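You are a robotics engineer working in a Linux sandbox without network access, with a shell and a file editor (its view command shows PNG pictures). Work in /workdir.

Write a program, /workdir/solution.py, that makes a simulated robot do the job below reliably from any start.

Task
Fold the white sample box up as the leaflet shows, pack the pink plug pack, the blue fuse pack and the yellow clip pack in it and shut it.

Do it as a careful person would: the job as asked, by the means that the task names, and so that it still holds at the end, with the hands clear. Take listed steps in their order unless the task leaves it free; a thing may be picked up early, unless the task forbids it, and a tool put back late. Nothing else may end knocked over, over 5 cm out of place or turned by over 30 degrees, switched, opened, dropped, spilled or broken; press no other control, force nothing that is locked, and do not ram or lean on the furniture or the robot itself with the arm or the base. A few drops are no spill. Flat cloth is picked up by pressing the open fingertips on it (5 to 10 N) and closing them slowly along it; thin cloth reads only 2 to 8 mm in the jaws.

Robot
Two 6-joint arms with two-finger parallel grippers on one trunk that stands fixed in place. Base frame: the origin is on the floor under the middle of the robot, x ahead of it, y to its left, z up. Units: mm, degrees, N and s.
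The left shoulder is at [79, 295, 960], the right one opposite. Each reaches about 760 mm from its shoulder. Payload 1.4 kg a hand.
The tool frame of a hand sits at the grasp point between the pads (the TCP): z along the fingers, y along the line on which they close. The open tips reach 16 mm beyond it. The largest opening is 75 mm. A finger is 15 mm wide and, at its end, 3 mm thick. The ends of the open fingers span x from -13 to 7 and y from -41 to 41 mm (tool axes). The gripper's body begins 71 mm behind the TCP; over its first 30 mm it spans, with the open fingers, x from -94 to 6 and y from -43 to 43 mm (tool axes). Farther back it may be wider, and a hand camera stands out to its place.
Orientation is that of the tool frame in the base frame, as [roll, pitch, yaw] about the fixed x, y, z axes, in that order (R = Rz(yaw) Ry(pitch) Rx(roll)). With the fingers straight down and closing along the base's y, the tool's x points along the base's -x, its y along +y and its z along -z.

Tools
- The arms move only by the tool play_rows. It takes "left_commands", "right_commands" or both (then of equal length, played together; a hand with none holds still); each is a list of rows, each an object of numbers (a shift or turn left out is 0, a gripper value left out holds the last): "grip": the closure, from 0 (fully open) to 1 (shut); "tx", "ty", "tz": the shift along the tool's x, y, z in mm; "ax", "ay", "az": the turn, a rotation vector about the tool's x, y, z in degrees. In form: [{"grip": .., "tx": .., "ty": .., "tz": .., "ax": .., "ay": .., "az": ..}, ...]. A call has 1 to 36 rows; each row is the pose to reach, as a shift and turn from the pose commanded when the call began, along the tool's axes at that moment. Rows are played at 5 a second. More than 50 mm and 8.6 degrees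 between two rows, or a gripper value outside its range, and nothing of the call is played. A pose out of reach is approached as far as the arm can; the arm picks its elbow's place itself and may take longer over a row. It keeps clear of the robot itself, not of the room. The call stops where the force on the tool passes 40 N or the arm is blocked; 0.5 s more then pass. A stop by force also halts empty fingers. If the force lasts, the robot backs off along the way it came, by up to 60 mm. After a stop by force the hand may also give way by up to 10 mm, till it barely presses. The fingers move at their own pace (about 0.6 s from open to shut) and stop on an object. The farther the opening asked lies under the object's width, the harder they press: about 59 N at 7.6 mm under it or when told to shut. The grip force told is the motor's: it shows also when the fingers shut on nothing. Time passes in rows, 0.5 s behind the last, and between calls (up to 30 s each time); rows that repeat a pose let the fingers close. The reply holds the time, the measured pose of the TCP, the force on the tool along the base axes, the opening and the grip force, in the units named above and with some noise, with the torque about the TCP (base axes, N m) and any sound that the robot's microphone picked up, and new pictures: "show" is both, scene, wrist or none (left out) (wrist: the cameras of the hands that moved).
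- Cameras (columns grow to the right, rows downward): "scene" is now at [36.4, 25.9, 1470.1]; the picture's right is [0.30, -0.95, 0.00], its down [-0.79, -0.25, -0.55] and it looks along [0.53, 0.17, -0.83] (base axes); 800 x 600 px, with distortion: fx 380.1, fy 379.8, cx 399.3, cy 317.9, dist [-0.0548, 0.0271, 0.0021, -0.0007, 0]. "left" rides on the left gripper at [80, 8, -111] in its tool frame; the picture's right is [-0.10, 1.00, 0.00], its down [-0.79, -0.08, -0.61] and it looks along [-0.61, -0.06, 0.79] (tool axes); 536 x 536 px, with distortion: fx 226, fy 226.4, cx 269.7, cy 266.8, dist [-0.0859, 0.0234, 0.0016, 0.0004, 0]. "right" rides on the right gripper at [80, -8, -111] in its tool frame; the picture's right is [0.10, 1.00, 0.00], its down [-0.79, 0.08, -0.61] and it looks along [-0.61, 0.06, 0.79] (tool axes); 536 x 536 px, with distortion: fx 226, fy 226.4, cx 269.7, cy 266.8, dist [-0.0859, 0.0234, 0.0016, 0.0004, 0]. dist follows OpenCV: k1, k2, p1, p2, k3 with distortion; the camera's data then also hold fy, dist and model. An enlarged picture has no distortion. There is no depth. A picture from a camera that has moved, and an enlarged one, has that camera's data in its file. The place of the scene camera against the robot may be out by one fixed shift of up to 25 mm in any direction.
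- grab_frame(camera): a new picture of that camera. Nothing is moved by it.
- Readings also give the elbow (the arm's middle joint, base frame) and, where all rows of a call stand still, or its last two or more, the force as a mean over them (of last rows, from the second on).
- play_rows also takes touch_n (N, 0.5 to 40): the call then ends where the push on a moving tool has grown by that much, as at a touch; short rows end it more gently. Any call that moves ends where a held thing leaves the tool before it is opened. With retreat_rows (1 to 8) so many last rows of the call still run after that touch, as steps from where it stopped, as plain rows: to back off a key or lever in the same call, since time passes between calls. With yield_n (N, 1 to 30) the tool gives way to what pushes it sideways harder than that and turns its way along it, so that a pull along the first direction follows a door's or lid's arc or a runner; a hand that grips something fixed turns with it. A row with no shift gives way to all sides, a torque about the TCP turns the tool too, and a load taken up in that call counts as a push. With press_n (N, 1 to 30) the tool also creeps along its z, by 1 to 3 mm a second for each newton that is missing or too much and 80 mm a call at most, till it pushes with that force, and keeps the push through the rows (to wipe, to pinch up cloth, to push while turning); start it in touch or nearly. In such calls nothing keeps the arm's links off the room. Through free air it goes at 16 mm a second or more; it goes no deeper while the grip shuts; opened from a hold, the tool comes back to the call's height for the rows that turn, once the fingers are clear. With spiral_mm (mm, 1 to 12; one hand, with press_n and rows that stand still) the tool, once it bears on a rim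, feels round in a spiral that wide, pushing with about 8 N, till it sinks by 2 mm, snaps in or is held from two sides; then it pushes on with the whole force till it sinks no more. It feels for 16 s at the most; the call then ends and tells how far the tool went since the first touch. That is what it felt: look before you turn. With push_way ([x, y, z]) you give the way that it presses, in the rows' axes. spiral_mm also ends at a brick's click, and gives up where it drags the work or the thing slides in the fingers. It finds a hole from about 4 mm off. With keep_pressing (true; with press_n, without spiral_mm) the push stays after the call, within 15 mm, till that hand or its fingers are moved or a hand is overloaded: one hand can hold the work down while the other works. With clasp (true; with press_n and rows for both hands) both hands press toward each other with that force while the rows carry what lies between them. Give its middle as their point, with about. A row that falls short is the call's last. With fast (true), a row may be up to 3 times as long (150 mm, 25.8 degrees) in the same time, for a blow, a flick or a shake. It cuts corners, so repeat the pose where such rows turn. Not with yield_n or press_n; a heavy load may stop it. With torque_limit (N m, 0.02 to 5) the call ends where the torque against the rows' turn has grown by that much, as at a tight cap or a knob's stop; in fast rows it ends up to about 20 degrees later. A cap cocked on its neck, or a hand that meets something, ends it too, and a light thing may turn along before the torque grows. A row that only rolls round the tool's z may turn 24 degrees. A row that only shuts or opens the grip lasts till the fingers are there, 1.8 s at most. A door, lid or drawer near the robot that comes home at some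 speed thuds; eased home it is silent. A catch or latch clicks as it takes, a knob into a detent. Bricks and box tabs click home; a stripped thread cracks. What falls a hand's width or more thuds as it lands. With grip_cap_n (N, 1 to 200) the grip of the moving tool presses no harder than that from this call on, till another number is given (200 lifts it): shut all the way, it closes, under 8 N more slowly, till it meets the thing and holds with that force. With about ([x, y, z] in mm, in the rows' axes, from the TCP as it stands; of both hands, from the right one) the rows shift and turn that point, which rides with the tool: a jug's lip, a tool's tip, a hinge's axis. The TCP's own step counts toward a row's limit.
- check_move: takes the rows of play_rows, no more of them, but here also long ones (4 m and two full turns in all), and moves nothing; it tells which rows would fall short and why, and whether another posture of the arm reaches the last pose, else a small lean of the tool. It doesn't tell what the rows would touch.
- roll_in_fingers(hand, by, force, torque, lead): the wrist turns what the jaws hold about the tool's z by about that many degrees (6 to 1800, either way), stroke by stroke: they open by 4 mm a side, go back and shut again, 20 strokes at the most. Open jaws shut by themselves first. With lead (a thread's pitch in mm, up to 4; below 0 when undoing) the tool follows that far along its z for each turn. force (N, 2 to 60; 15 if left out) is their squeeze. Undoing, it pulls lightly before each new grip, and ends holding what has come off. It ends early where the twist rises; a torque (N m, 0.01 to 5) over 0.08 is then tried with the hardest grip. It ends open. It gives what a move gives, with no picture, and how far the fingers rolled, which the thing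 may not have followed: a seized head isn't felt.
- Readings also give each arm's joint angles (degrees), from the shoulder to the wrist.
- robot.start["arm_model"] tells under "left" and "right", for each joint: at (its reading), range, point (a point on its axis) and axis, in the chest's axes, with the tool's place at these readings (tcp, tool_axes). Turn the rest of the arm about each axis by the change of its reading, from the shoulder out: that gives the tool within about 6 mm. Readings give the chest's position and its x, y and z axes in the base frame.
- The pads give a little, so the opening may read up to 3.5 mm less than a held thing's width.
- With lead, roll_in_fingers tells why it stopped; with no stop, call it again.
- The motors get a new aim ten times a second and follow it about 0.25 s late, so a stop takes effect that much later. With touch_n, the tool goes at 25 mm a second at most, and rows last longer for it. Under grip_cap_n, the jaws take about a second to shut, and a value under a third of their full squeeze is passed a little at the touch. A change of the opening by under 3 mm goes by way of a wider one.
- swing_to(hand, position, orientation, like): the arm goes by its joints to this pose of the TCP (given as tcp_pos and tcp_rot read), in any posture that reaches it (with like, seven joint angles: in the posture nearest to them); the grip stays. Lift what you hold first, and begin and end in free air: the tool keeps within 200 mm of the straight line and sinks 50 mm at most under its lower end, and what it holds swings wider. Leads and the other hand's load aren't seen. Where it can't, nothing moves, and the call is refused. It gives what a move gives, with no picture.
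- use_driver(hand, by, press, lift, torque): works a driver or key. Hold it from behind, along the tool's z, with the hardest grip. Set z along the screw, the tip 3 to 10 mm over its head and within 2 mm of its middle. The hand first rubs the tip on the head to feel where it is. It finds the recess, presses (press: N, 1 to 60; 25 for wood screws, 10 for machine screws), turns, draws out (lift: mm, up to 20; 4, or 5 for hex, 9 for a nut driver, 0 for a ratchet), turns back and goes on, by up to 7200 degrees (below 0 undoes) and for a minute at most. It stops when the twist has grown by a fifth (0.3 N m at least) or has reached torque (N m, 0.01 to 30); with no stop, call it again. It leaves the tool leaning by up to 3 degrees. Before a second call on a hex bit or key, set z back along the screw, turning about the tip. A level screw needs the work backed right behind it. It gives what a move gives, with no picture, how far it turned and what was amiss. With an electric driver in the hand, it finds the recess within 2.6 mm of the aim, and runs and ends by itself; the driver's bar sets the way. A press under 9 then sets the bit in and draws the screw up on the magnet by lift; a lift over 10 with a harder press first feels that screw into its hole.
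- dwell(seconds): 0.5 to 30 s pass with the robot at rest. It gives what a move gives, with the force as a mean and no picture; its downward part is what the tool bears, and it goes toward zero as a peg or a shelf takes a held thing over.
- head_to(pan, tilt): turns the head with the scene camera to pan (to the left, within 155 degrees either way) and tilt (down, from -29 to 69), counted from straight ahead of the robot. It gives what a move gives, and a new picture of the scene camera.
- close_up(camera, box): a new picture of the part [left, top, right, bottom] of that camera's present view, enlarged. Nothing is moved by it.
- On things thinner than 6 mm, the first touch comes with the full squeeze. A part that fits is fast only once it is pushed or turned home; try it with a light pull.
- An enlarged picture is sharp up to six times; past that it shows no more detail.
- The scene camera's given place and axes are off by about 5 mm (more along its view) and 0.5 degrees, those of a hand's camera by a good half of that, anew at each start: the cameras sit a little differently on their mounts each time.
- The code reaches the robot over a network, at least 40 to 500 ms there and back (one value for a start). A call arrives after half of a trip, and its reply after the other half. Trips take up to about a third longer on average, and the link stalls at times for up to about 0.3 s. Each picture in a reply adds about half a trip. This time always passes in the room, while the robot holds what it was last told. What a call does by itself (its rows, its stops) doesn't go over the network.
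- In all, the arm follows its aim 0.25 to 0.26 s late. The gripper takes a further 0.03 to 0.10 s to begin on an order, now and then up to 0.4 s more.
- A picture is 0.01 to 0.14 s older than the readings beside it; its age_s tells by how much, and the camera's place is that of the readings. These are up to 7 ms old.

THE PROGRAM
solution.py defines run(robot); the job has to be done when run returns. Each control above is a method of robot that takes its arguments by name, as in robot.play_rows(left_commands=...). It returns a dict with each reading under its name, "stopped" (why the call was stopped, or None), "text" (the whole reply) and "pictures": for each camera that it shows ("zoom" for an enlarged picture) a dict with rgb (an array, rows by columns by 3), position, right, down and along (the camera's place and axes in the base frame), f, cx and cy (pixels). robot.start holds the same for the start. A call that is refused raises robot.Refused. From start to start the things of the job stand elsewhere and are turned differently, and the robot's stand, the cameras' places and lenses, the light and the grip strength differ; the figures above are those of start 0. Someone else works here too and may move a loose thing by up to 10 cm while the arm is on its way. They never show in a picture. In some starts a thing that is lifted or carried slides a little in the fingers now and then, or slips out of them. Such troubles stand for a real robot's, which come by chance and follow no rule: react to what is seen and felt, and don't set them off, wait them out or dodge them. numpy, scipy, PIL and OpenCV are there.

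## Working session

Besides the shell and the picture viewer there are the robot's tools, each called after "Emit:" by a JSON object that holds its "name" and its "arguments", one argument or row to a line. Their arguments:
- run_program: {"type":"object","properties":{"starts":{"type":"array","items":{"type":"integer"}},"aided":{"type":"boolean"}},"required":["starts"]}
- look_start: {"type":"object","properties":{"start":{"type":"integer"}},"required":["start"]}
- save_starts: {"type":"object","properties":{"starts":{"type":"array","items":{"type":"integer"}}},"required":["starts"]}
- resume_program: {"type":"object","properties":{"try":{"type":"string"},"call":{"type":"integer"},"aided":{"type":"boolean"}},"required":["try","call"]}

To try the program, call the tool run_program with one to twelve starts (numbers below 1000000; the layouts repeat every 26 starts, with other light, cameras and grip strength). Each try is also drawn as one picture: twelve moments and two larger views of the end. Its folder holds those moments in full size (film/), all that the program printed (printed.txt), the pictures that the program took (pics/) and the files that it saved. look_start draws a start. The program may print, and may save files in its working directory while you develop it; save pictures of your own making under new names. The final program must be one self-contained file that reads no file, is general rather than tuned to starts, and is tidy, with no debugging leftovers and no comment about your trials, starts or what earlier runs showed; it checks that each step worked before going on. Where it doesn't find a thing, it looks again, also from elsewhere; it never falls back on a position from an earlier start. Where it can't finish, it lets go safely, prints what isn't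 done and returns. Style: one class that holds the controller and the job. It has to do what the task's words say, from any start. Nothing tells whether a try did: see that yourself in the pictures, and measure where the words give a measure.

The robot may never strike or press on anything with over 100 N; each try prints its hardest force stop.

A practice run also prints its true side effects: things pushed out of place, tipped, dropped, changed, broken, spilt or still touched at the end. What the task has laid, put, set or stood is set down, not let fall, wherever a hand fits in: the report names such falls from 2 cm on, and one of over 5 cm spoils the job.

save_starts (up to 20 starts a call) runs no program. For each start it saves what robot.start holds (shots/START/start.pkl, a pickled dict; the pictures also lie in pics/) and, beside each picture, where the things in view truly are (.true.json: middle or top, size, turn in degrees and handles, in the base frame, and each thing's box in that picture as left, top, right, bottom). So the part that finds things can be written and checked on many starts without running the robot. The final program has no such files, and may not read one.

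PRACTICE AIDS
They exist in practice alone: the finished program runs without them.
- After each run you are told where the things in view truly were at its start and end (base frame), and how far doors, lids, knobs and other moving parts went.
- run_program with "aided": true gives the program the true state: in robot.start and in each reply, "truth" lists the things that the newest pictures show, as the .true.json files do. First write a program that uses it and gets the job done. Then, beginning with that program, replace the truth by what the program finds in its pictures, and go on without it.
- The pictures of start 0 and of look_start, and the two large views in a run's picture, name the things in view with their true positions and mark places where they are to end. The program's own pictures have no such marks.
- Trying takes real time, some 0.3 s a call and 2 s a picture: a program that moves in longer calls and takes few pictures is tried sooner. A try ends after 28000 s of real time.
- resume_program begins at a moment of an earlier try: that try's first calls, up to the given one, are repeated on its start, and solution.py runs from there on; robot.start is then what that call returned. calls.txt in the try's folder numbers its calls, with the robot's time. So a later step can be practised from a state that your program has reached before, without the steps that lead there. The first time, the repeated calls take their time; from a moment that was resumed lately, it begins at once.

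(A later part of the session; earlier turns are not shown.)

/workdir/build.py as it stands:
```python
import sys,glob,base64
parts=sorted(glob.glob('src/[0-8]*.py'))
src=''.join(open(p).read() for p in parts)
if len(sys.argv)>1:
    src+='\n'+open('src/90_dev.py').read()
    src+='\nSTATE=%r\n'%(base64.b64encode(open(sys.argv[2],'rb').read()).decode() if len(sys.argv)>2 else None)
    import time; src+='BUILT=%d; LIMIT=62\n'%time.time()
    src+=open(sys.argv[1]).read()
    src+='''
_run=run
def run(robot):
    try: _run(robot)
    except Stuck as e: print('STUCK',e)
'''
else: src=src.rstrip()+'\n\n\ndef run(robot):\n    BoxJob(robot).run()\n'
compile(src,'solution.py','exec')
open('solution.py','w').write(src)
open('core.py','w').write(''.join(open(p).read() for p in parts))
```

View /tmp/s.png

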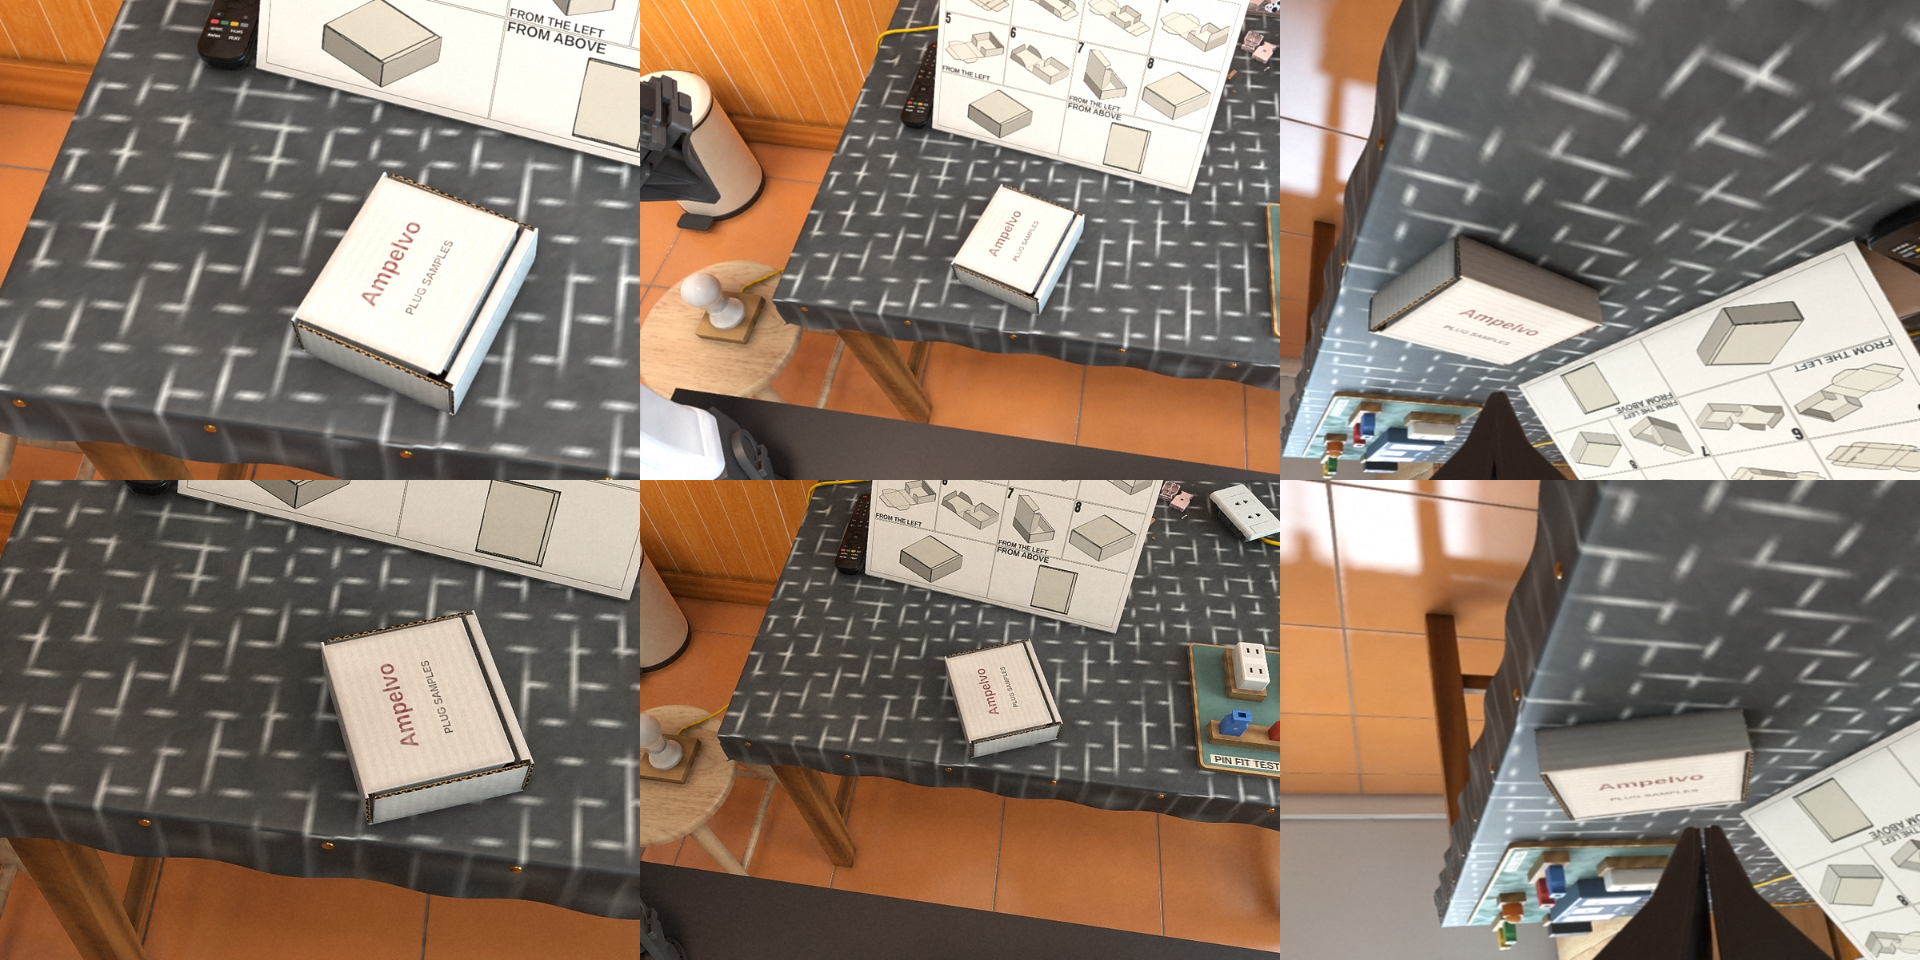

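```bash
cd /workdir; cp solution.py final_081.py; python3 build.py exp/f1.py; tail -15 solution.py | cut -c1-100
```

```text
        cv2.imwrite(f'snap_{s.robot.n:03d}_{tag}.jpg',p['rgb'][...,::-1])
DRY=False
OLD_LENS={'left': {'f': 226.0, 'cx': 269.7, 'cy': 266.8, 'fy': 226.4, 'dist': np.array([-0.0859,  0.

STATE=None
BUILT=1798098888; LIMIT=62
def run(robot):
    try: Dev(robot).run()
    except Exception:
        import traceback; t=traceback.format_exc(); open('crash.txt','w').write(t); print('CRASH',t[

_run=run
def run(robot):
    try: _run(robot)
    except Stuck as e: print('STUCK',e)
```

Emit:
{"name": "run_program", "arguments": {
  "starts": [25,50,39,40,41,42,43,47,48,49,156,165]
}}

```text
start 25: the program ran to its end; ended at 1465 s after 564 calls; force stops 1, the hardest at 40 N; side effects: none; picture: runs/081_start25/film.png
truly, at the start (base frame, mm): white sample box middle [484.0, 199.0, 751.0], turned 24.0 degrees; pink plug pack middle [451.0, -76.0, 759.0], turned 94.0 degrees; white sample box inside top [483.0, 201.0, 753.0], turned 24.0 degrees; blue fuse pack middle [513.0, -9.0, 759.0], turned -68.0 degrees; yellow clip pack middle [578.0, -8.0, 759.0], turned -97.0 degrees; blue trial plug middle [455.0, -165.0, 794.0], turned -90.0 degrees; white sample box left side middle [398.0, 162.0, 751.0], turned to -0.0 degrees (shut 90.0, open 0.0); white sample box left back ear middle [365.0, 237.0, 751.0], turned to 0.0 degrees (shut 90.0, open 0.0); white sample box left front ear middle [433.0, 84.0, 751.0], turned to -0.0 degrees (shut 90.0, open 0.0); red trial plug middle [455.0, -230.0, 794.0], turned -90.0 degrees; white sample box left lid wing middle [341.0, 316.0, 751.0], turned to 0.0 degrees (shut 90.0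, open 0.0); white sample box back wall middle [450.0, 276.0, 751.0], turned to -0.0 degrees (shut 90.0, open 0.0); white sample box front wall middle [517.0, 123.0, 751.0], turned to -0.0 degrees (shut 90.0, open 0.0); white sample box wall top middle [528.0, 101.0, 751.0], turned to -0.0 degrees (shut 90.0, open 0.0); white sample box lid middle [418.0, 347.0, 751.0], turned to -0.0 degrees (shut 90.0, open 0.0); white twin adaptor middle [557.0, -200.0, 786.0], turned -90.0 degrees
truly, at the end (base frame, mm): white sample box middle [436.0, 131.0, 751.0], turned 14.0 degrees; pink plug pack middle [406.0, 150.0, 762.0], turned -167.0 degrees; white sample box inside top [436.0, 133.0, 753.0], turned 14.0 degrees; blue fuse pack middle [417.0, 100.0, 762.0], turned -167.0 degrees; yellow clip pack middle [474.0, 130.0, 762.0], turned -76.0 degrees; orange pilot light middle [440.0, -390.0, 789.0], turned -90.0 degrees; white sample box left back ear middle [376.0, 177.0, 773.0], turned to 89.3 degrees (shut 90.0, open 0.0); white sample box back wall middle [421.0, 192.0, 773.0], turned to 87.0 degrees (shut 90.0, open 0.0); white sample box right back ear middle [469.0, 199.0, 773.0], turned to 89.3 degrees (shut 90.0, open 0.0); white sample box lid middle [434.0, 138.0, 796.0], turned to 91.9 degrees (shut 90.0, open 0.0); white sample box left lid wing middle [371.0, 120.0, 780.0], turned to 95.6 degrees (shut 90.0, open 0.0); white sample box left side middle [366.0, 115.0, 773.0], turned to 88.9 degrees (shut 90.0, open 0.0); red trial plug middle [455.0, -230.0, 794.0], turned -90.0 degrees; white sample box right lid wing middle [500.0, 151.0, 780.0], turned to 91.9 degrees (shut 90.0, open 0.0); pin fit test work board middle [510.0, -390.0, 765.0], turned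 -90.0 degrees; white sample box right side middle [506.0, 148.0, 773.0], turned to 88.9 degrees (shut 90.0, open 0.0)
truly, parts that move: white sample box left side turns from 90 (shut) to 0 (open) degrees: -0 at the start, -0 to 129.8 on the way, 88.9 at the end; white sample box left back ear turns from 90 (shut) to 0 (open) degrees: 0 at the start, 0 to 158.6 on the way, 89.3 at the end; white sample box left front ear turns from 90 (shut) to 0 (open) degrees: -0 at the start, -0 to 144.8 on the way, 89.5 at the end; white sample box left lid wing turns from 90 (shut) to 0 (open) degrees: 0 at the start, 0 to 161.3 on the way, 95.6 at the end; white sample box back wall turns from 90 (shut) to 0 (open) degrees: -0 at the start, -0.3 to 90.8 on the way, 87 at the end; white sample box front wall turns from 90 (shut) to 0 (open) degrees: -0 at the start, -0 to 90.7 on the way, 89.3 at the end; white sample box wall top turns from 90 (shut) to 0 (open) degrees: -0 at the start, -0 to 97.4 on the way, 85.5 at the end; white sample box lid turns from 90 (shut) to 0 (open) degrees: -0 at the start, -0.1 to 92 on the way, 91.9 at the end
Broke an attempt off: the left hand was stopped
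Broke an attempt off: the left hand was stopped
The box is folded, packed and shut.

start 50: the program ran to its end; ended at 1643 s after 581 calls; force stops 1, the hardest at 55 N; side effects: none; picture: runs/081_start50/film.png
truly, at the start (base frame, mm): white sample box middle [504.0, 247.0, 751.0], turned 4.0 degrees; pink plug pack middle [450.0, -13.0, 759.0], turned 176.0 degrees; white sample box inside top [503.0, 249.0, 753.0], turned 4.0 degrees; blue fuse pack middle [428.0, 52.0, 759.0], turned 2.0 degrees; yellow clip pack middle [525.0, -5.0, 759.0], turned -74.0 degrees; white sample box left side middle [411.0, 240.0, 751.0], turned to -0.0 degrees (shut 90.0, open 0.0); orange pilot light middle [440.0, -390.0, 789.0], turned -90.0 degrees; white sample box left back ear middle [405.0, 322.0, 751.0], turned to 0.0 degrees (shut 90.0, open 0.0); white sample box left front ear middle [417.0, 155.0, 751.0], turned to -0.0 degrees (shut 90.0, open 0.0); white sample box left lid wing middle [408.0, 404.0, 751.0], turned to 0.0 degrees (shut 90.0, open 0.0); white sample box back wall middle [497.0, 330.0, 751.0], turned to -0.0 degrees (shut 90.0, open 0.0); red trial plug middle [455.0, -230.0, 794.0], turned -90.0 degrees; white sample box front wall middle [510.0, 164.0, 751.0], turned to -0.0 degrees (shut 90.0, open 0.0); pin fit test work board middle [510.0, -390.0, 765.0], turned -90.0 degrees; white sample box wall top middle [512.0, 139.0, 751.0], turned to -0.0 degrees (shut 90.0, open 0.0); white sample box lid middle [491.0, 408.0, 751.0], turned to -0.0 degrees (shut 90.0, open 0.0)
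truly, at the end (base frame, mm): white sample box middle [425.0, 148.0, 751.0], turned 4.0 degrees; pink plug pack middle [451.0, 123.0, 762.0], turned 175.0 degrees; white sample box inside top [425.0, 149.0, 753.0], turned 4.0 degrees; blue fuse pack middle [448.0, 172.0, 762.0], turned 4.0 degrees; yellow clip pack middle [388.0, 154.0, 762.0], turned 95.0 degrees; orange pilot light middle [440.0, -390.0, 789.0], turned -90.0 degrees; white sample box left back ear middle [373.0, 202.0, 773.0], turned to 89.3 degrees (shut 90.0, open 0.0); white sample box back wall middle [420.0, 210.0, 773.0], turned to 87.0 degrees (shut 90.0, open 0.0); white sample box right back ear middle [468.0, 209.0, 773.0], turned to 89.3 degrees (shut 90.0, open 0.0); white sample box lid middle [424.0, 155.0, 796.0], turned to 91.9 degrees (shut 90.0, open 0.0); white sample box left lid wing middle [359.0, 147.0, 780.0], turned to 93.9 degrees (shut 90.0, open 0.0); white sample box left side middle [353.0, 142.0, 773.0], turned to 89.3 degrees (shut 90.0, open 0.0); red trial plug middle [455.0, -230.0, 794.0], turned -90.0 degrees; white sample box right lid wing middle [490.0, 157.0, 780.0], turned to 96.2 degrees (shut 90.0, open 0.0); pin fit test work board middle [510.0, -390.0, 765.0], turned -90.0 degrees; white sample box right side middle [497.0, 153.0, 773.0], turned to 88.9 degrees (shut 90.0, open 0.0)
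truly, parts that move: white sample box left side turns from 90 (shut) to 0 (open) degrees: -0 at the start, -0 to 129.9 on the way, 89.3 at the end; white sample box left back ear turns from 90 (shut) to 0 (open) degrees: 0 at the start, 0 to 157 on the way, 89.3 at the end; white sample box left front ear turns from 90 (shut) to 0 (open) degrees: -0 at the start, -0 to 141.8 on the way, 89.5 at the end; white sample box left lid wing turns from 90 (shut) to 0 (open) degrees: 0 at the start, 0 to 159.3 on the way, 93.9 at the end; white sample box back wall turns from 90 (shut) to 0 (open) degrees: -0 at the start, -0.5 to 90.7 on the way, 87 at the end; white sample box front wall turns from 90 (shut) to 0 (open) degrees: -0 at the start, -0.1 to 90.7 on the way, 89.3 at the end; white sample box wall top turns from 90 (shut) to 0 (open) degrees: -0 at the start, -0.3 to 98 on the way, 82.7 at the end; white sample box lid turns from 90 (shut) to 0 (open) degrees: -0 at the start, -0.4 to 91.9 on the way, 91.9 at the end
Broke an attempt off: the left hand was stopped
Broke an attempt off: the left hand was stopped
Broke an attempt off: something was in the right hand's way
The box is folded, packed and shut.

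start 39: the program ran to its end; ended at 1467 s after 610 calls; force stops 1, the hardest at 40 N; side effects: none; picture: runs/081_start39/film.png
truly, at the start (base frame, mm): white sample box middle [458.0, 44.0, 751.0], turned 6.0 degrees; pink plug pack middle [363.0, -134.0, 759.0], turned -10.0 degrees; white sample box inside top [457.0, 46.0, 753.0], turned 6.0 degrees; blue fuse pack middle [528.0, -159.0, 759.0], turned -61.0 degrees; yellow clip pack middle [371.0, -206.0, 759.0], turned -46.0 degrees; blue trial plug middle [405.0, -315.0, 794.0], turned -90.0 degrees; red trial plug middle [405.0, -380.0, 794.0], turned -90.0 degrees; white sample box left side middle [365.0, 35.0, 751.0], turned to -0.0 degrees (shut 90.0, open 0.0); white sample box left back ear middle [356.0, 117.0, 751.0], turned to 0.0 degrees (shut 90.0, open 0.0); white sample box left front ear middle [374.0, -50.0, 751.0], turned to -0.0 degrees (shut 90.0, open 0.0); white twin adaptor middle [507.0, -350.0, 786.0], turned -90.0 degrees; white sample box left lid wing middle [358.0, 199.0, 751.0], turned to 0.0 degrees (shut 90.0, open 0.0); white sample box back wall middle [449.0, 127.0, 751.0], turned to -0.0 degrees (shut 90.0, open 0.0); white sample box inner wall middle [472.0, -87.0, 751.0], turned to 0.0 degrees (shut 90.0, open 0.0); white sample box front wall middle [467.0, -38.0, 751.0], turned to -0.0 degrees (shut 90.0, open 0.0); white sample box wall top middle [469.0, -63.0, 751.0], turned to -0.0 degrees (shut 90.0, open 0.0)
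truly, at the end (base frame, mm): white sample box middle [430.0, 34.0, 751.0], turned 8.0 degrees; pink plug pack middle [399.0, 54.0, 762.0], turned 8.0 degrees; white sample box inside top [430.0, 35.0, 753.0], turned 8.0 degrees; blue fuse pack middle [408.0, 2.0, 762.0], turned 8.0 degrees; yellow clip pack middle [466.0, 27.0, 762.0], turned 96.0 degrees; red trial plug middle [405.0, -380.0, 794.0], turned -90.0 degrees; orange pilot light middle [390.0, -540.0, 789.0], turned -90.0 degrees; blue trial plug middle [405.0, -315.0, 794.0], turned -90.0 degrees; pin fit test work board middle [460.0, -540.0, 765.0], turned -90.0 degrees; white twin adaptor middle [507.0, -350.0, 786.0], turned -90.0 degrees; pin fit tester middle [508.0, -540.0, 780.0], turned -90.0 degrees; white sample box left back ear middle [375.0, 85.0, 773.0], turned to 89.3 degrees (shut 90.0, open 0.0); white sample box back wall middle [421.0, 96.0, 773.0], turned to 87.0 degrees (shut 90.0, open 0.0); white sample box right back ear middle [469.0, 98.0, 773.0], turned to 89.3 degrees (shut 90.0, open 0.0); white sample box lid middle [429.0, 41.0, 796.0], turned to 91.8 degrees (shut 90.0, open 0.0); white sample box left lid wing middle [365.0, 28.0, 780.0], turned to 95.2 degrees (shut 90.0, open 0.0)
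truly, parts that move: white sample box left side turns from 90 (shut) to 0 (open) degrees: -0 at the start, -0 to 127.6 on the way, 88.9 at the end; white sample box left back ear turns from 90 (shut) to 0 (open) degrees: 0 at the start, 0 to 153.6 on the way, 89.3 at the end; white sample box left front ear turns from 90 (shut) to 0 (open) degrees: -0 at the start, -0 to 142.3 on the way, 89.5 at the end; white sample box left lid wing turns from 90 (shut) to 0 (open) degrees: 0 at the start, 0 to 160.5 on the way, 95.2 at the end; white sample box back wall turns from 90 (shut) to 0 (open) degrees: -0 at the start, -0.2 to 90.6 on the way, 87 at the end; white sample box inner wall turns from 90 (shut) to 0 (open) degrees: 0 at the start, 0 to 101.8 on the way, 93.1 at the end; white sample box front wall turns from 90 (shut) to 0 (open) degrees: -0 at the start, -0 to 90.7 on the way, 89.3 at the end; white sample box wall top turns from 90 (shut) to 0 (open) degrees: -0 at the start, -0.9 to 97.5 on the way, 86 at the end
Broke an attempt off: the left hand was stopped
Broke an attempt off: the left hand did not get to its place
Broke an attempt off: the right hand was stopped
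The box is folded, packed and shut.

start 40: the program ran to its end; ended at 1659 s after 588 calls; force stops 1, the hardest at 43 N; side effects: none; picture: runs/081_start40/film.png
truly, at the start (base frame, mm): white sample box middle [508.0, 173.0, 751.0], turned 5.0 degrees; pink plug pack middle [465.0, -50.0, 759.0], turned -113.0 degrees; white sample box inside top [508.0, 175.0, 753.0], turned 5.0 degrees; blue fuse pack middle [454.0, -130.0, 759.0], turned 47.0 degrees; yellow clip pack middle [544.0, -132.0, 759.0], turned -102.0 degrees; white sample box left side middle [415.0, 165.0, 751.0], turned to -0.0 degrees (shut 90.0, open 0.0); white sample box left back ear middle [408.0, 247.0, 751.0], turned to 0.0 degrees (shut 90.0, open 0.0); blue trial plug middle [455.0, -215.0, 794.0], turned -90.0 degrees; white sample box left front ear middle [423.0, 80.0, 751.0], turned to -0.0 degrees (shut 90.0, open 0.0); white sample box left lid wing middle [411.0, 329.0, 751.0], turned to 0.0 degrees (shut 90.0, open 0.0); white sample box back wall middle [501.0, 256.0, 751.0], turned to -0.0 degrees (shut 90.0, open 0.0); red trial plug middle [455.0, -280.0, 794.0], turned -90.0 degrees; white sample box front wall middle [515.0, 90.0, 751.0], turned to -0.0 degrees (shut 90.0, open 0.0); white sample box wall top middle [518.0, 65.0, 751.0], turned to -0.0 degrees (shut 90.0, open 0.0); white sample box lid middle [494.0, 334.0, 751.0], turned to -0.0 degrees (shut 90.0, open 0.0); white sample box inner wall middle [520.0, 41.0, 751.0], turned to 0.0 degrees (shut 90.0, open 0.0)
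truly, at the end (base frame, mm): white sample box middle [438.0, 142.0, 751.0], turned 17.0 degrees; pink plug pack middle [456.0, 175.0, 762.0], turned 17.0 degrees; white sample box inside top [437.0, 144.0, 753.0], turned 17.0 degrees; blue fuse pack middle [470.0, 124.0, 762.0], turned 20.0 degrees; yellow clip pack middle [409.0, 116.0, 762.0], turned -73.0 degrees; orange pilot light middle [440.0, -440.0, 789.0], turned -90.0 degrees; white sample box back wall middle [419.0, 202.0, 773.0], turned to 87.0 degrees (shut 90.0, open 0.0); white sample box left back ear middle [375.0, 184.0, 773.0], turned to 89.3 degrees (shut 90.0, open 0.0); white sample box right back ear middle [466.0, 212.0, 773.0], turned to 89.3 degrees (shut 90.0, open 0.0); red trial plug middle [455.0, -280.0, 794.0], turned -90.0 degrees; white sample box lid middle [435.0, 149.0, 796.0], turned to 91.8 degrees (shut 90.0, open 0.0); white sample box left lid wing middle [374.0, 127.0, 780.0], turned to 95.1 degrees (shut 90.0, open 0.0); white sample box left side middle [369.0, 121.0, 773.0], turned to 88.9 degrees (shut 90.0, open 0.0); white sample box right lid wing middle [500.0, 166.0, 780.0], turned to 93.0 degrees (shut 90.0, open 0.0); pin fit test work board middle [510.0, -440.0, 765.0], turned -90.0 degrees; blue trial plug middle [455.0, -215.0, 794.0], turned -90.0 degrees
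truly, parts that move: white sample box left side turns from 90 (shut) to 0 (open) degrees: -0 at the start, -0 to 130.4 on the way, 88.9 at the end; white sample box left back ear turns from 90 (shut) to 0 (open) degrees: 0 at the start, 0 to 157.2 on the way, 89.3 at the end; white sample box left front ear turns from 90 (shut) to 0 (open) degrees: -0 at the start, -0.3 to 142.7 on the way, 89.5 at the end; white sample box left lid wing turns from 90 (shut) to 0 (open) degrees: 0 at the start, 0 to 161.5 on the way, 95.1 at the end; white sample box back wall turns from 90 (shut) to 0 (open) degrees: -0 at the start, -0.2 to 90.7 on the way, 87 at the end; white sample box front wall turns from 90 (shut) to 0 (open) degrees: -0 at the start, -0 to 90.7 on the way, 89.3 at the end; white sample box wall top turns from 90 (shut) to 0 (open) degrees: -0 at the start, -0 to 98.3 on the way, 86.5 at the end; white sample box lid turns from 90 (shut) to 0 (open) degrees: -0 at the start, -0.3 to 91.8 on the way, 91.8 at the end
Broke an attempt off: the left hand was stopped
Broke an attempt off: the right hand was stopped
The box is folded, packed and shut.

start 41: the program ran to its end; ended at 2094 s after 797 calls; force stops 0; side effects: none; picture: runs/081_start41/film.png
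truly, at the start (base frame, mm): white sample box middle [495.0, 173.0, 751.0], turned 32.0 degrees; pink plug pack middle [459.0, -107.0, 759.0], turned 172.0 degrees; white sample box inside top [494.0, 174.0, 753.0], turned 32.0 degrees; blue fuse pack middle [470.0, -21.0, 759.0], turned 97.0 degrees; yellow clip pack middle [555.0, -126.0, 759.0], turned -107.0 degrees; orange pilot light middle [440.0, -440.0, 789.0], turned -90.0 degrees; white sample box left back ear middle [372.0, 193.0, 751.0], turned to 0.0 degrees (shut 90.0, open 0.0); white sample box left lid wing middle [337.0, 267.0, 751.0], turned to 0.0 degrees (shut 90.0, open 0.0); white sample box left side middle [416.0, 123.0, 751.0], turned to 0.0 degrees (shut 90.0, open 0.0); red trial plug middle [455.0, -280.0, 794.0], turned -90.0 degrees; white sample box back wall middle [450.0, 243.0, 751.0], turned to -0.0 degrees (shut 90.0, open 0.0); white sample box lid middle [408.0, 309.0, 751.0], turned to -0.0 degrees (shut 90.0, open 0.0); pin fit test work board middle [510.0, -440.0, 765.0], turned -90.0 degrees; white sample box left front ear middle [462.0, 51.0, 751.0], turned to -0.0 degrees (shut 90.0, open 0.0); white sample box lid flap middle [369.0, 371.0, 751.0], turned to 0.0 degrees (shut 90.0, open 0.0); pin fit tester middle [558.0, -440.0, 780.0], turned -90.0 degrees
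truly, at the end (base frame, mm): white sample box middle [437.0, 116.0, 751.0], turned 13.0 degrees; pink plug pack middle [456.0, 148.0, 762.0], turned -166.0 degrees; white sample box inside top [437.0, 118.0, 753.0], turned 13.0 degrees; blue fuse pack middle [468.0, 98.0, 762.0], turned 14.0 degrees; yellow clip pack middle [408.0, 92.0, 762.0], turned -76.0 degrees; orange pilot light middle [440.0, -440.0, 789.0], turned -90.0 degrees; white sample box left back ear middle [377.0, 163.0, 773.0], turned to 89.4 degrees (shut 90.0, open 0.0); white sample box back wall middle [423.0, 178.0, 773.0], turned to 87.0 degrees (shut 90.0, open 0.0); red trial plug middle [455.0, -280.0, 794.0], turned -90.0 degrees; white sample box right back ear middle [470.0, 184.0, 773.0], turned to 89.3 degrees (shut 90.0, open 0.0); white sample box lid middle [435.0, 123.0, 795.0], turned to 92.1 degrees (shut 90.0, open 0.0); pin fit test work board middle [510.0, -440.0, 765.0], turned -90.0 degrees; white sample box left lid wing middle [372.0, 105.0, 780.0], turned to 94.0 degrees (shut 90.0, open 0.0); blue trial plug middle [455.0, -215.0, 794.0], turned -90.0 degrees; white sample box left side middle [367.0, 100.0, 773.0], turned to 89.0 degrees (shut 90.0, open 0.0); white sample box right side middle [507.0, 133.0, 773.0], turned to 89.0 degrees (shut 90.0, open 0.0)
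truly, parts that move: white sample box left back ear turns from 90 (shut) to 0 (open) degrees: 0 at the start, 0 to 154.1 on the way, 89.4 at the end; white sample box left lid wing turns from 90 (shut) to 0 (open) degrees: 0 at the start, 0 to 159.8 on the way, 94 at the end; white sample box left side turns from 90 (shut) to 0 (open) degrees: 0 at the start, 0 to 130.1 on the way, 89 at the end; white sample box back wall turns from 90 (shut) to 0 (open) degrees: -0 at the start, -0.3 to 90.6 on the way, 87 at the end; white sample box lid turns from 90 (shut) to 0 (open) degrees: -0 at the start, -0.2 to 92.1 on the way, 92.1 at the end; white sample box left front ear turns from 90 (shut) to 0 (open) degrees: -0 at the start, -0 to 149.5 on the way, 89.5 at the end; white sample box lid flap turns from 90 (shut) to 0 (open) degrees: 0 at the start, 0 to 100.3 on the way, 87.1 at the end; white sample box right lid wing turns from 90 (shut) to 0 (open) degrees: 0 at the start, 0 to 161.5 on the way, 95 at the end
Broke an attempt off: the left hand was stopped
Broke an attempt off: something was in the right hand's way
The box is folded, packed and shut.

start 42: the program ran to its end; ended at 1461 s after 535 calls; force stops 1, the hardest at 40 N; side effects: none; picture: runs/081_start42/film.png
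truly, at the start (base frame, mm): white sample box middle [442.0, 137.0, 751.0], turned -21.0 degrees; pink plug pack middle [370.0, -126.0, 759.0], turned 92.0 degrees; white sample box inside top [443.0, 139.0, 753.0], turned -21.0 degrees; blue fuse pack middle [381.0, -48.0, 759.0], turned -85.0 degrees; yellow clip pack middle [489.0, -126.0, 759.0], turned -101.0 degrees; white sample box left side middle [355.0, 171.0, 751.0], turned to -0.0 degrees (shut 90.0, open 0.0); white sample box left back ear middle [386.0, 248.0, 751.0], turned to 0.0 degrees (shut 90.0, open 0.0); white sample box left front ear middle [325.0, 92.0, 751.0], turned to -0.0 degrees (shut 90.0, open 0.0); blue trial plug middle [405.0, -215.0, 794.0], turned -90.0 degrees; white sample box back wall middle [472.0, 215.0, 751.0], turned to -0.0 degrees (shut 90.0, open 0.0); white sample box front wall middle [412.0, 60.0, 751.0], turned to -0.0 degrees (shut 90.0, open 0.0); white sample box wall top middle [403.0, 37.0, 751.0], turned to -0.0 degrees (shut 90.0, open 0.0); red trial plug middle [405.0, -280.0, 794.0], turned -90.0 degrees; white sample box left lid wing middle [425.0, 320.0, 751.0], turned to 0.0 degrees (shut 90.0, open 0.0); white sample box inner wall middle [394.0, 14.0, 751.0], turned to 0.0 degrees (shut 90.0, open 0.0); white sample box lid middle [501.0, 288.0, 751.0], turned to -0.0 degrees (shut 90.0, open 0.0)
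truly, at the end (base frame, mm): white sample box middle [380.0, 139.0, 751.0], turned -21.0 degrees; pink plug pack middle [413.0, 150.0, 762.0], turned 159.0 degrees; white sample box inside top [380.0, 140.0, 753.0], turned -21.0 degrees; blue fuse pack middle [396.0, 105.0, 762.0], turned -21.0 degrees; yellow clip pack middle [342.0, 138.0, 762.0], turned -111.0 degrees; orange pilot light middle [390.0, -440.0, 789.0], turned -90.0 degrees; white sample box left back ear middle [357.0, 210.0, 773.0], turned to 89.3 degrees (shut 90.0, open 0.0); red trial plug middle [405.0, -280.0, 794.0], turned -90.0 degrees; white sample box back wall middle [402.0, 197.0, 773.0], turned to 86.8 degrees (shut 90.0, open 0.0); white sample box left lid wing middle [320.0, 166.0, 781.0], turned to 95.0 degrees (shut 90.0, open 0.0); white sample box left side middle [313.0, 165.0, 773.0], turned to 89.0 degrees (shut 90.0, open 0.0); pin fit test work board middle [460.0, -440.0, 765.0], turned -90.0 degrees; white sample box lid middle [382.0, 146.0, 797.0], turned to 90.8 degrees (shut 90.0, open 0.0); blue trial plug middle [405.0, -215.0, 794.0], turned -90.0 degrees; white sample box right back ear middle [445.0, 176.0, 773.0], turned to 89.3 degrees (shut 90.0, open 0.0); pin fit tester middle [508.0, -440.0, 780.0], turned -90.0 degrees
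truly, parts that move: white sample box left side turns from 90 (shut) to 0 (open) degrees: -0 at the start, -0 to 130.7 on the way, 89 at the end; white sample box left back ear turns from 90 (shut) to 0 (open) degrees: 0 at the start, 0 to 157 on the way, 89.3 at the end; white sample box left front ear turns from 90 (shut) to 0 (open) degrees: -0 at the start, -0 to 143.6 on the way, 89.5 at the end; white sample box back wall turns from 90 (shut) to 0 (open) degrees: -0 at the start, -0.2 to 90.7 on the way, 86.8 at the end; white sample box front wall turns from 90 (shut) to 0 (open) degrees: -0 at the start, -0 to 90.7 on the way, 89.3 at the end; white sample box wall top turns from 90 (shut) to 0 (open) degrees: -0 at the start, -0 to 97.8 on the way, 89 at the end; white sample box left lid wing turns from 90 (shut) to 0 (open) degrees: 0 at the start, 0 to 161.4 on the way, 95 at the end; white sample box inner wall turns from 90 (shut) to 0 (open) degrees: 0 at the start, 0 to 105.8 on the way, 90.1 at the end
Broke an attempt off: the left hand was stopped
Broke an attempt off: the pink plug pack is not where it was
The box is folded, packed and shut.

start 43: the program ran to its end; ended at 1499 s after 633 calls; force stops 3, the hardest at 43 N; side effects: none; picture: runs/081_start43/film.png
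truly, at the start (base frame, mm): white sample box middle [498.0, 146.0, 751.0], turned -8.0 degrees; pink plug pack middle [551.0, -184.0, 759.0], turned -8.0 degrees; white sample box inside top [498.0, 148.0, 753.0], turned -8.0 degrees; blue fuse pack middle [454.0, -61.0, 759.0], turned -87.0 degrees; yellow clip pack middle [581.0, -92.0, 759.0], turned -107.0 degrees; white sample box left side middle [406.0, 159.0, 751.0], turned to -0.0 degrees (shut 90.0, open 0.0); white sample box left back ear middle [418.0, 241.0, 751.0], turned to 0.0 degrees (shut 90.0, open 0.0); white sample box left front ear middle [394.0, 75.0, 751.0], turned to -0.0 degrees (shut 90.0, open 0.0); white sample box left lid wing middle [439.0, 320.0, 751.0], turned to 0.0 degrees (shut 90.0, open 0.0); blue trial plug middle [455.0, -265.0, 794.0], turned -90.0 degrees; white sample box back wall middle [510.0, 229.0, 751.0], turned to -0.0 degrees (shut 90.0, open 0.0); white sample box front wall middle [486.0, 64.0, 751.0], turned to -0.0 degrees (shut 90.0, open 0.0); white sample box wall top middle [483.0, 39.0, 751.0], turned to -0.0 degrees (shut 90.0, open 0.0); white sample box lid middle [521.0, 306.0, 751.0], turned to -0.0 degrees (shut 90.0, open 0.0); white sample box inner wall middle [479.0, 15.0, 751.0], turned to 0.0 degrees (shut 90.0, open 0.0); red trial plug middle [455.0, -330.0, 794.0], turned -90.0 degrees
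truly, at the end (base frame, mm): white sample box middle [424.0, 130.0, 751.0], turned -1.0 degrees; pink plug pack middle [399.0, 102.0, 762.0], turned 180.0 degrees; white sample box inside top [424.0, 131.0, 753.0], turned -1.0 degrees; blue fuse pack middle [399.0, 149.0, 762.0], turned 180.0 degrees; yellow clip pack middle [461.0, 138.0, 762.0], turned -92.0 degrees; orange pilot light middle [440.0, -490.0, 789.0], turned -90.0 degrees; white sample box left back ear middle [378.0, 188.0, 773.0], turned to 90.5 degrees (shut 90.0, open 0.0); white sample box back wall middle [425.0, 192.0, 773.0], turned to 87.1 degrees (shut 90.0, open 0.0); red trial plug middle [455.0, -330.0, 794.0], turned -90.0 degrees; white sample box right back ear middle [473.0, 187.0, 773.0], turned to 90.6 degrees (shut 90.0, open 0.0); white sample box left lid wing middle [359.0, 135.0, 780.0], turned to 94.3 degrees (shut 90.0, open 0.0); white sample box lid middle [424.0, 137.0, 796.0], turned to 91.6 degrees (shut 90.0, open 0.0); white sample box left side middle [352.0, 131.0, 773.0], turned to 89.0 degrees (shut 90.0, open 0.0); blue trial plug middle [455.0, -265.0, 794.0], turned -90.0 degrees; pin fit test work board middle [510.0, -490.0, 765.0], turned -90.0 degrees; white sample box right lid wing middle [490.0, 133.0, 780.0], turned to 94.2 degrees (shut 90.0, open 0.0)
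truly, parts that move: white sample box left side turns from 90 (shut) to 0 (open) degrees: -0 at the start, -0 to 127.3 on the way, 89 at the end; white sample box left back ear turns from 90 (shut) to 0 (open) degrees: 0 at the start, 0 to 155.8 on the way, 90.5 at the end; white sample box left front ear turns from 90 (shut) to 0 (open) degrees: -0 at the start, -0 to 143.5 on the way, 89.5 at the end; white sample box left lid wing turns from 90 (shut) to 0 (open) degrees: 0 at the start, 0 to 159.4 on the way, 94.3 at the end; white sample box back wall turns from 90 (shut) to 0 (open) degrees: -0 at the start, -0.2 to 90.7 on the way, 87.1 at the end; white sample box front wall turns from 90 (shut) to 0 (open) degrees: -0 at the start, -0 to 90.7 on the way, 89.3 at the end; white sample box wall top turns from 90 (shut) to 0 (open) degrees: -0 at the start, -0 to 98.1 on the way, 88.4 at the end; white sample box lid turns from 90 (shut) to 0 (open) degrees: -0 at the start, -0.1 to 91.6 on the way, 91.6 at the end
Broke an attempt off: the left hand was stopped
Broke an attempt off: the left hand was stopped
Broke an attempt off: the box's near side is out of reach
Broke an attempt off: the left hand was stopped
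Broke an attempt off: the left hand was stopped
The box is folded, packed and shut.

start 47: the program ran to its end; ended at 1628 s after 654 calls; force stops 0; side effects: none; picture: runs/081_start47/film.png
truly, at the start (base frame, mm): white sample box middle [494.0, 3.0, 751.0], turned 27.0 degrees; pink plug pack middle [407.0, -154.0, 759.0], turned -62.0 degrees; white sample box inside top [493.0, 5.0, 753.0], turned 27.0 degrees; blue fuse pack middle [544.0, -240.0, 759.0], turned -15.0 degrees; yellow clip pack middle [592.0, -160.0, 759.0], turned -90.0 degrees; blue trial plug middle [455.0, -315.0, 794.0], turned -90.0 degrees; red trial plug middle [455.0, -380.0, 794.0], turned -90.0 degrees; white sample box left back ear middle [374.0, 35.0, 751.0], turned to 0.0 degrees (shut 90.0, open 0.0); white sample box left lid wing middle [345.0, 112.0, 751.0], turned to 0.0 degrees (shut 90.0, open 0.0); white sample box left side middle [411.0, -39.0, 751.0], turned to 0.0 degrees (shut 90.0, open 0.0); white twin adaptor middle [557.0, -350.0, 786.0], turned -90.0 degrees; white sample box lid middle [420.0, 147.0, 751.0], turned to -0.0 degrees (shut 90.0, open 0.0); white sample box back wall middle [456.0, 77.0, 751.0], turned to -0.0 degrees (shut 90.0, open 0.0); orange pilot light middle [440.0, -540.0, 789.0], turned -90.0 degrees; white sample box left front ear middle [450.0, -115.0, 751.0], turned to -0.0 degrees (shut 90.0, open 0.0); white sample box lid flap middle [387.0, 212.0, 751.0], turned to 0.0 degrees (shut 90.0, open 0.0)
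truly, at the end (base frame, mm): white sample box middle [491.0, 2.0, 751.0], turned 28.0 degrees; white sample box inside top [490.0, 3.0, 753.0], turned 28.0 degrees; red trial plug middle [455.0, -380.0, 794.0], turned -90.0 degrees; blue trial plug middle [455.0, -315.0, 794.0], turned -90.0 degrees; orange pilot light middle [440.0, -540.0, 789.0], turned -90.0 degrees; pin fit test work board middle [510.0, -540.0, 765.0], turned -90.0 degrees; white twin adaptor middle [557.0, -350.0, 786.0], turned -90.0 degrees; pin fit tester middle [558.0, -540.0, 780.0], turned -90.0 degrees; white sample box back wall middle [462.0, 57.0, 773.0], turned to 86.5 degrees (shut 90.0, open 0.0); white sample box right back ear middle [506.0, 76.0, 773.0], turned to 89.2 degrees (shut 90.0, open 0.0); white sample box left back ear middle [422.0, 31.0, 773.0], turned to 89.2 degrees (shut 90.0, open 0.0)
truly, parts that move: white sample box left back ear turns from 90 (shut) to 0 (open) degrees: 0 at the start, 0 to 155.4 on the way, 89.2 at the end; white sample box left lid wing turns from 90 (shut) to 0 (open) degrees: 0 at the start, 0 to 157.8 on the way, 93 at the end; white sample box left side turns from 90 (shut) to 0 (open) degrees: 0 at the start, 0 to 129.9 on the way, 88.7 at the end; white sample box lid turns from 90 (shut) to 0 (open) degrees: -0 at the start, -0.2 to 87.6 on the way, 87.2 at the end; white sample box back wall turns from 90 (shut) to 0 (open) degrees: -0 at the start, -0.3 to 90.6 on the way, 86.5 at the end; white sample box left front ear turns from 90 (shut) to 0 (open) degrees: -0 at the start, -0 to 148.4 on the way, 89.5 at the end; white sample box lid flap turns from 90 (shut) to 0 (open) degrees: 0 at the start, 0 to 110.2 on the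 way, 90.3 at the end; white sample box inner wall turns from 90 (shut) to 0 (open) degrees: 0 at the start, 0 to 105.7 on the way, 95 at the end
Broke an attempt off: the right hand was stopped
Stopped: the lid would not stay shut. Not done: shutting the box.

start 48: the program ran to its end; ended at 1595 s after 614 calls; force stops 0; side effects: none; picture: runs/081_start48/film.png
truly, at the start (base frame, mm): white sample box middle [436.0, 115.0, 751.0], turned -18.0 degrees; pink plug pack middle [379.0, -175.0, 759.0], turned 0.0 degrees; white sample box inside top [436.0, 117.0, 753.0], turned -18.0 degrees; blue fuse pack middle [468.0, -100.0, 759.0], turned -107.0 degrees; yellow clip pack middle [540.0, -102.0, 759.0], turned -92.0 degrees; blue trial plug middle [405.0, -265.0, 794.0], turned -90.0 degrees; white sample box inner wall middle [395.0, -11.0, 751.0], turned to 0.0 degrees (shut 90.0, open 0.0); white sample box left side middle [347.0, 144.0, 751.0], turned to -0.0 degrees (shut 90.0, open 0.0); white sample box left front ear middle [321.0, 62.0, 751.0], turned to -0.0 degrees (shut 90.0, open 0.0); white sample box wall top middle [403.0, 12.0, 751.0], turned to -0.0 degrees (shut 90.0, open 0.0); white sample box left back ear middle [373.0, 222.0, 751.0], turned to 0.0 degrees (shut 90.0, open 0.0); white sample box front wall middle [410.0, 36.0, 751.0], turned to -0.0 degrees (shut 90.0, open 0.0); red trial plug middle [405.0, -330.0, 794.0], turned -90.0 degrees; white sample box back wall middle [461.0, 194.0, 751.0], turned to -0.0 degrees (shut 90.0, open 0.0); white sample box right front ear middle [498.0, 5.0, 751.0], turned to -0.0 degrees (shut 90.0, open 0.0); white sample box left lid wing middle [407.0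, 297.0, 751.0], turned to 0.0 degrees (shut 90.0, open 0.0)
truly, at the end (base frame, mm): white sample box middle [410.0, 121.0, 751.0], turned -12.0 degrees; pink plug pack middle [429.0, 84.0, 762.0], turned 169.0 degrees; white sample box inside top [410.0, 123.0, 753.0], turned -12.0 degrees; blue fuse pack middle [442.0, 134.0, 762.0], turned -12.0 degrees; yellow clip pack middle [375.0, 132.0, 762.0], turned -103.0 degrees; orange pilot light middle [390.0, -490.0, 789.0], turned -90.0 degrees; red trial plug middle [405.0, -330.0, 794.0], turned -90.0 degrees; blue trial plug middle [405.0, -265.0, 794.0], turned -90.0 degrees; white sample box left back ear middle [375.0, 188.0, 773.0], turned to 89.2 degrees (shut 90.0, open 0.0); white sample box back wall middle [422.0, 183.0, 773.0], turned to 86.5 degrees (shut 90.0, open 0.0); pin fit test work board middle [460.0, -490.0, 765.0], turned -90.0 degrees; white sample box left lid wing middle [346.0, 138.0, 785.0], turned to 93.1 degrees (shut 90.0, open 0.0); white sample box left side middle [339.0, 135.0, 773.0], turned to 88.8 degrees (shut 90.0, open 0.0); white sample box lid middle [411.0, 129.0, 801.0], turned to 87.2 degrees (shut 90.0, open 0.0); pin fit tester middle [508.0, -490.0, 780.0], turned -90.0 degrees; white sample box right back ear middle [468.0, 169.0, 773.0], turned to 89.2 degrees (shut 90.0, open 0.0)
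truly, parts that move: white sample box inner wall turns from 90 (shut) to 0 (open) degrees: 0 at the start, 0 to 109.9 on the way, 93.7 at the end; white sample box left side turns from 90 (shut) to 0 (open) degrees: -0 at the start, -0 to 127.5 on the way, 88.8 at the end; white sample box left front ear turns from 90 (shut) to 0 (open) degrees: -0 at the start, -0 to 135.5 on the way, 89.5 at the end; white sample box wall top turns from 90 (shut) to 0 (open) degrees: -0 at the start, -0 to 97.4 on the way, 85.4 at the end; white sample box left back ear turns from 90 (shut) to 0 (open) degrees: 0 at the start, 0 to 157 on the way, 89.2 at the end; white sample box front wall turns from 90 (shut) to 0 (open) degrees: -0 at the start, -0.1 to 90.7 on the way, 89.3 at the end; white sample box back wall turns from 90 (shut) to 0 (open) degrees: -0 at the start, -0.3 to 90.7 on the way, 86.5 at the end; white sample box right front ear turns from 90 (shut) to 0 (open) degrees: -0 at the start, -3.3 to 142.9 on the way, 89.5 at the end
Broke an attempt off: the pink plug pack is not where it was
Broke an attempt off: the blue fuse pack is not where it was
The box is folded, packed and shut.

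start 49: the program ran to its end; ended at 996 s after 342 calls; force stops 0; side effects: none; picture: runs/081_start49/film.png
truly, at the start (base frame, mm): white sample box middle [426.0, 181.0, 751.0], turned -2.0 degrees; pink plug pack middle [416.0, -124.0, 759.0], turned -14.0 degrees; white sample box inside top [426.0, 182.0, 753.0], turned -2.0 degrees; blue fuse pack middle [362.0, -31.0, 759.0], turned 107.0 degrees; yellow clip pack middle [501.0, -32.0, 759.0], turned -112.0 degrees; blue trial plug middle [405.0, -215.0, 794.0], turned -90.0 degrees; red trial plug middle [405.0, -280.0, 794.0], turned -90.0 degrees; white sample box left side middle [333.0, 185.0, 751.0], turned to -0.0 degrees (shut 90.0, open 0.0); white sample box left front ear middle [329.0, 99.0, 751.0], turned to -0.0 degrees (shut 90.0, open 0.0); white sample box inner wall middle [420.0, 48.0, 751.0], turned to 0.0 degrees (shut 90.0, open 0.0); white sample box left back ear middle [336.0, 267.0, 751.0], turned to 0.0 degrees (shut 90.0, open 0.0); white twin adaptor middle [507.0, -250.0, 786.0], turned -90.0 degrees; white sample box wall top middle [421.0, 73.0, 751.0], turned to -0.0 degrees (shut 90.0, open 0.0); white sample box front wall middle [422.0, 97.0, 751.0], turned to -0.0 degrees (shut 90.0, open 0.0); white sample box back wall middle [429.0, 264.0, 751.0], turned to -0.0 degrees (shut 90.0, open 0.0); white sample box left lid wing middle [350.0, 348.0, 751.0], turned to 0.0 degrees (shut 90.0, open 0.0)
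truly, at the end (base frame, mm): white sample box middle [16.0, -607.0, 57.0], turned -38.0 degrees; pink plug pack middle [416.0, -124.0, 759.0], turned -14.0 degrees; white sample box inside top [16.0, -608.0, 55.0], turned -38.0 degrees; blue fuse pack middle [362.0, -44.0, 759.0], turned 114.0 degrees; yellow clip pack middle [501.0, -32.0, 759.0], turned -112.0 degrees; orange pilot light middle [390.0, -440.0, 789.0], turned -90.0 degrees; red trial plug middle [404.0, -280.0, 794.0], turned -90.0 degrees; pin fit test work board middle [460.0, -440.0, 765.0], turned -90.0 degrees; blue trial plug middle [405.0, -215.0, 794.0], turned -90.0 degrees; pin fit tester middle [508.0, -440.0, 780.0], turned -90.0 degrees; white twin adaptor middle [507.0, -250.0, 786.0], turned -90.0 degrees
truly, parts that move: white sample box left side turns from 90 (shut) to 0 (open) degrees: -0 at the start, -0 to 134.4 on the way, 89.1 at the end; white sample box left front ear turns from 90 (shut) to 0 (open) degrees: -0 at the start, -0.6 to 144.5 on the way, 89.4 at the end; white sample box inner wall turns from 90 (shut) to 0 (open) degrees: 0 at the start, 0 to 60.8 on the way, 49.2 at the end; white sample box left back ear turns from 90 (shut) to 0 (open) degrees: 0 at the start, -0.6 to 157.4 on the way, 93.1 at the end; white sample box wall top turns from 90 (shut) to 0 (open) degrees: -0 at the start, -0.8 to 97.4 on the way, 91.7 at the end; white sample box front wall turns from 90 (shut) to 0 (open) degrees: -0 at the start, -0.1 to 90.8 on the way, 87.6 at the end; white sample box back wall turns from 90 (shut) to 0 (open) degrees: -0 at the start, -0 to 0.6 on the way, 0.4 at the end; white sample box left lid wing turns from 90 (shut) to 0 (open) degrees: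 0 at the start, 0 to 0 on the way, 0 at the end
Broke an attempt off: the left hand was stopped
Broke an attempt off: something was in the right hand's way
Broke an attempt off: the arms were stopped
Broke an attempt off: something was in the right hand's way
Broke an attempt off: something was in the right hand's way
Broke an attempt off: the left hand was stopped
Parking again: the right hand was stopped
FRONT FAILED
Stopped: the box was lost from sight. Not done: locking the front wall, folding the lid's wings and flap, packing, shutting the box.

start 156: the program ran to its end; ended at 1641 s after 645 calls; force stops 1, the hardest at 47 N; side effects: none; picture: runs/081_start156/film.png
truly, at the start (base frame, mm): white sample box middle [509.0, 208.0, 751.0], turned -24.0 degrees; pink plug pack middle [416.0, -76.0, 759.0], turned 49.0 degrees; white sample box inside top [510.0, 209.0, 753.0], turned -24.0 degrees; blue fuse pack middle [567.0, -78.0, 759.0], turned 167.0 degrees; yellow clip pack middle [564.0, -9.0, 759.0], turned -68.0 degrees; white sample box left front ear middle [389.0, 168.0, 751.0], turned to -0.0 degrees (shut 90.0, open 0.0); blue trial plug middle [455.0, -165.0, 794.0], turned -90.0 degrees; white sample box left side middle [424.0, 246.0, 751.0], turned to -0.0 degrees (shut 90.0, open 0.0); red trial plug middle [455.0, -230.0, 794.0], turned -90.0 degrees; white sample box front wall middle [475.0, 132.0, 751.0], turned to -0.0 degrees (shut 90.0, open 0.0); white sample box left back ear middle [458.0, 321.0, 751.0], turned to 0.0 degrees (shut 90.0, open 0.0); white sample box wall top middle [465.0, 109.0, 751.0], turned to -0.0 degrees (shut 90.0, open 0.0); white sample box inner wall middle [455.0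, 86.0, 751.0], turned to 0.0 degrees (shut 90.0, open 0.0); white sample box back wall middle [543.0, 283.0, 751.0], turned to -0.0 degrees (shut 90.0, open 0.0); white twin adaptor middle [557.0, -200.0, 786.0], turned -90.0 degrees; white sample box left lid wing middle [501.0, 391.0, 751.0], turned to 0.0 degrees (shut 90.0, open 0.0)
truly, at the end (base frame, mm): white sample box middle [414.0, 147.0, 751.0], turned 1.0 degrees; pink plug pack middle [391.0, 175.0, 762.0], turned -179.0 degrees; white sample box inside top [414.0, 149.0, 753.0], turned 1.0 degrees; blue fuse pack middle [386.0, 124.0, 762.0], turned 180.0 degrees; yellow clip pack middle [448.0, 136.0, 762.0], turned -90.0 degrees; orange pilot light middle [440.0, -390.0, 789.0], turned -90.0 degrees; white sample box left back ear middle [366.0, 205.0, 773.0], turned to 89.3 degrees (shut 90.0, open 0.0); white sample box back wall middle [413.0, 210.0, 773.0], turned to 87.0 degrees (shut 90.0, open 0.0); white sample box right back ear middle [461.0, 207.0, 773.0], turned to 89.3 degrees (shut 90.0, open 0.0); white sample box lid middle [414.0, 154.0, 795.0], turned to 92.7 degrees (shut 90.0, open 0.0); white sample box left lid wing middle [348.0, 150.0, 779.0], turned to 93.3 degrees (shut 90.0, open 0.0); white sample box left side middle [343.0, 146.0, 773.0], turned to 89.4 degrees (shut 90.0, open 0.0); red trial plug middle [455.0, -230.0, 794.0], turned -90.0 degrees; pin fit test work board middle [510.0, -390.0, 765.0], turned -90.0 degrees; white sample box right side middle [486.0, 149.0, 773.0], turned to 89.0 degrees (shut 90.0, open 0.0); white sample box wall top middle [416.0, 89.0, 795.0], turned to 87.7 degrees (shut 90.0, open 0.0)
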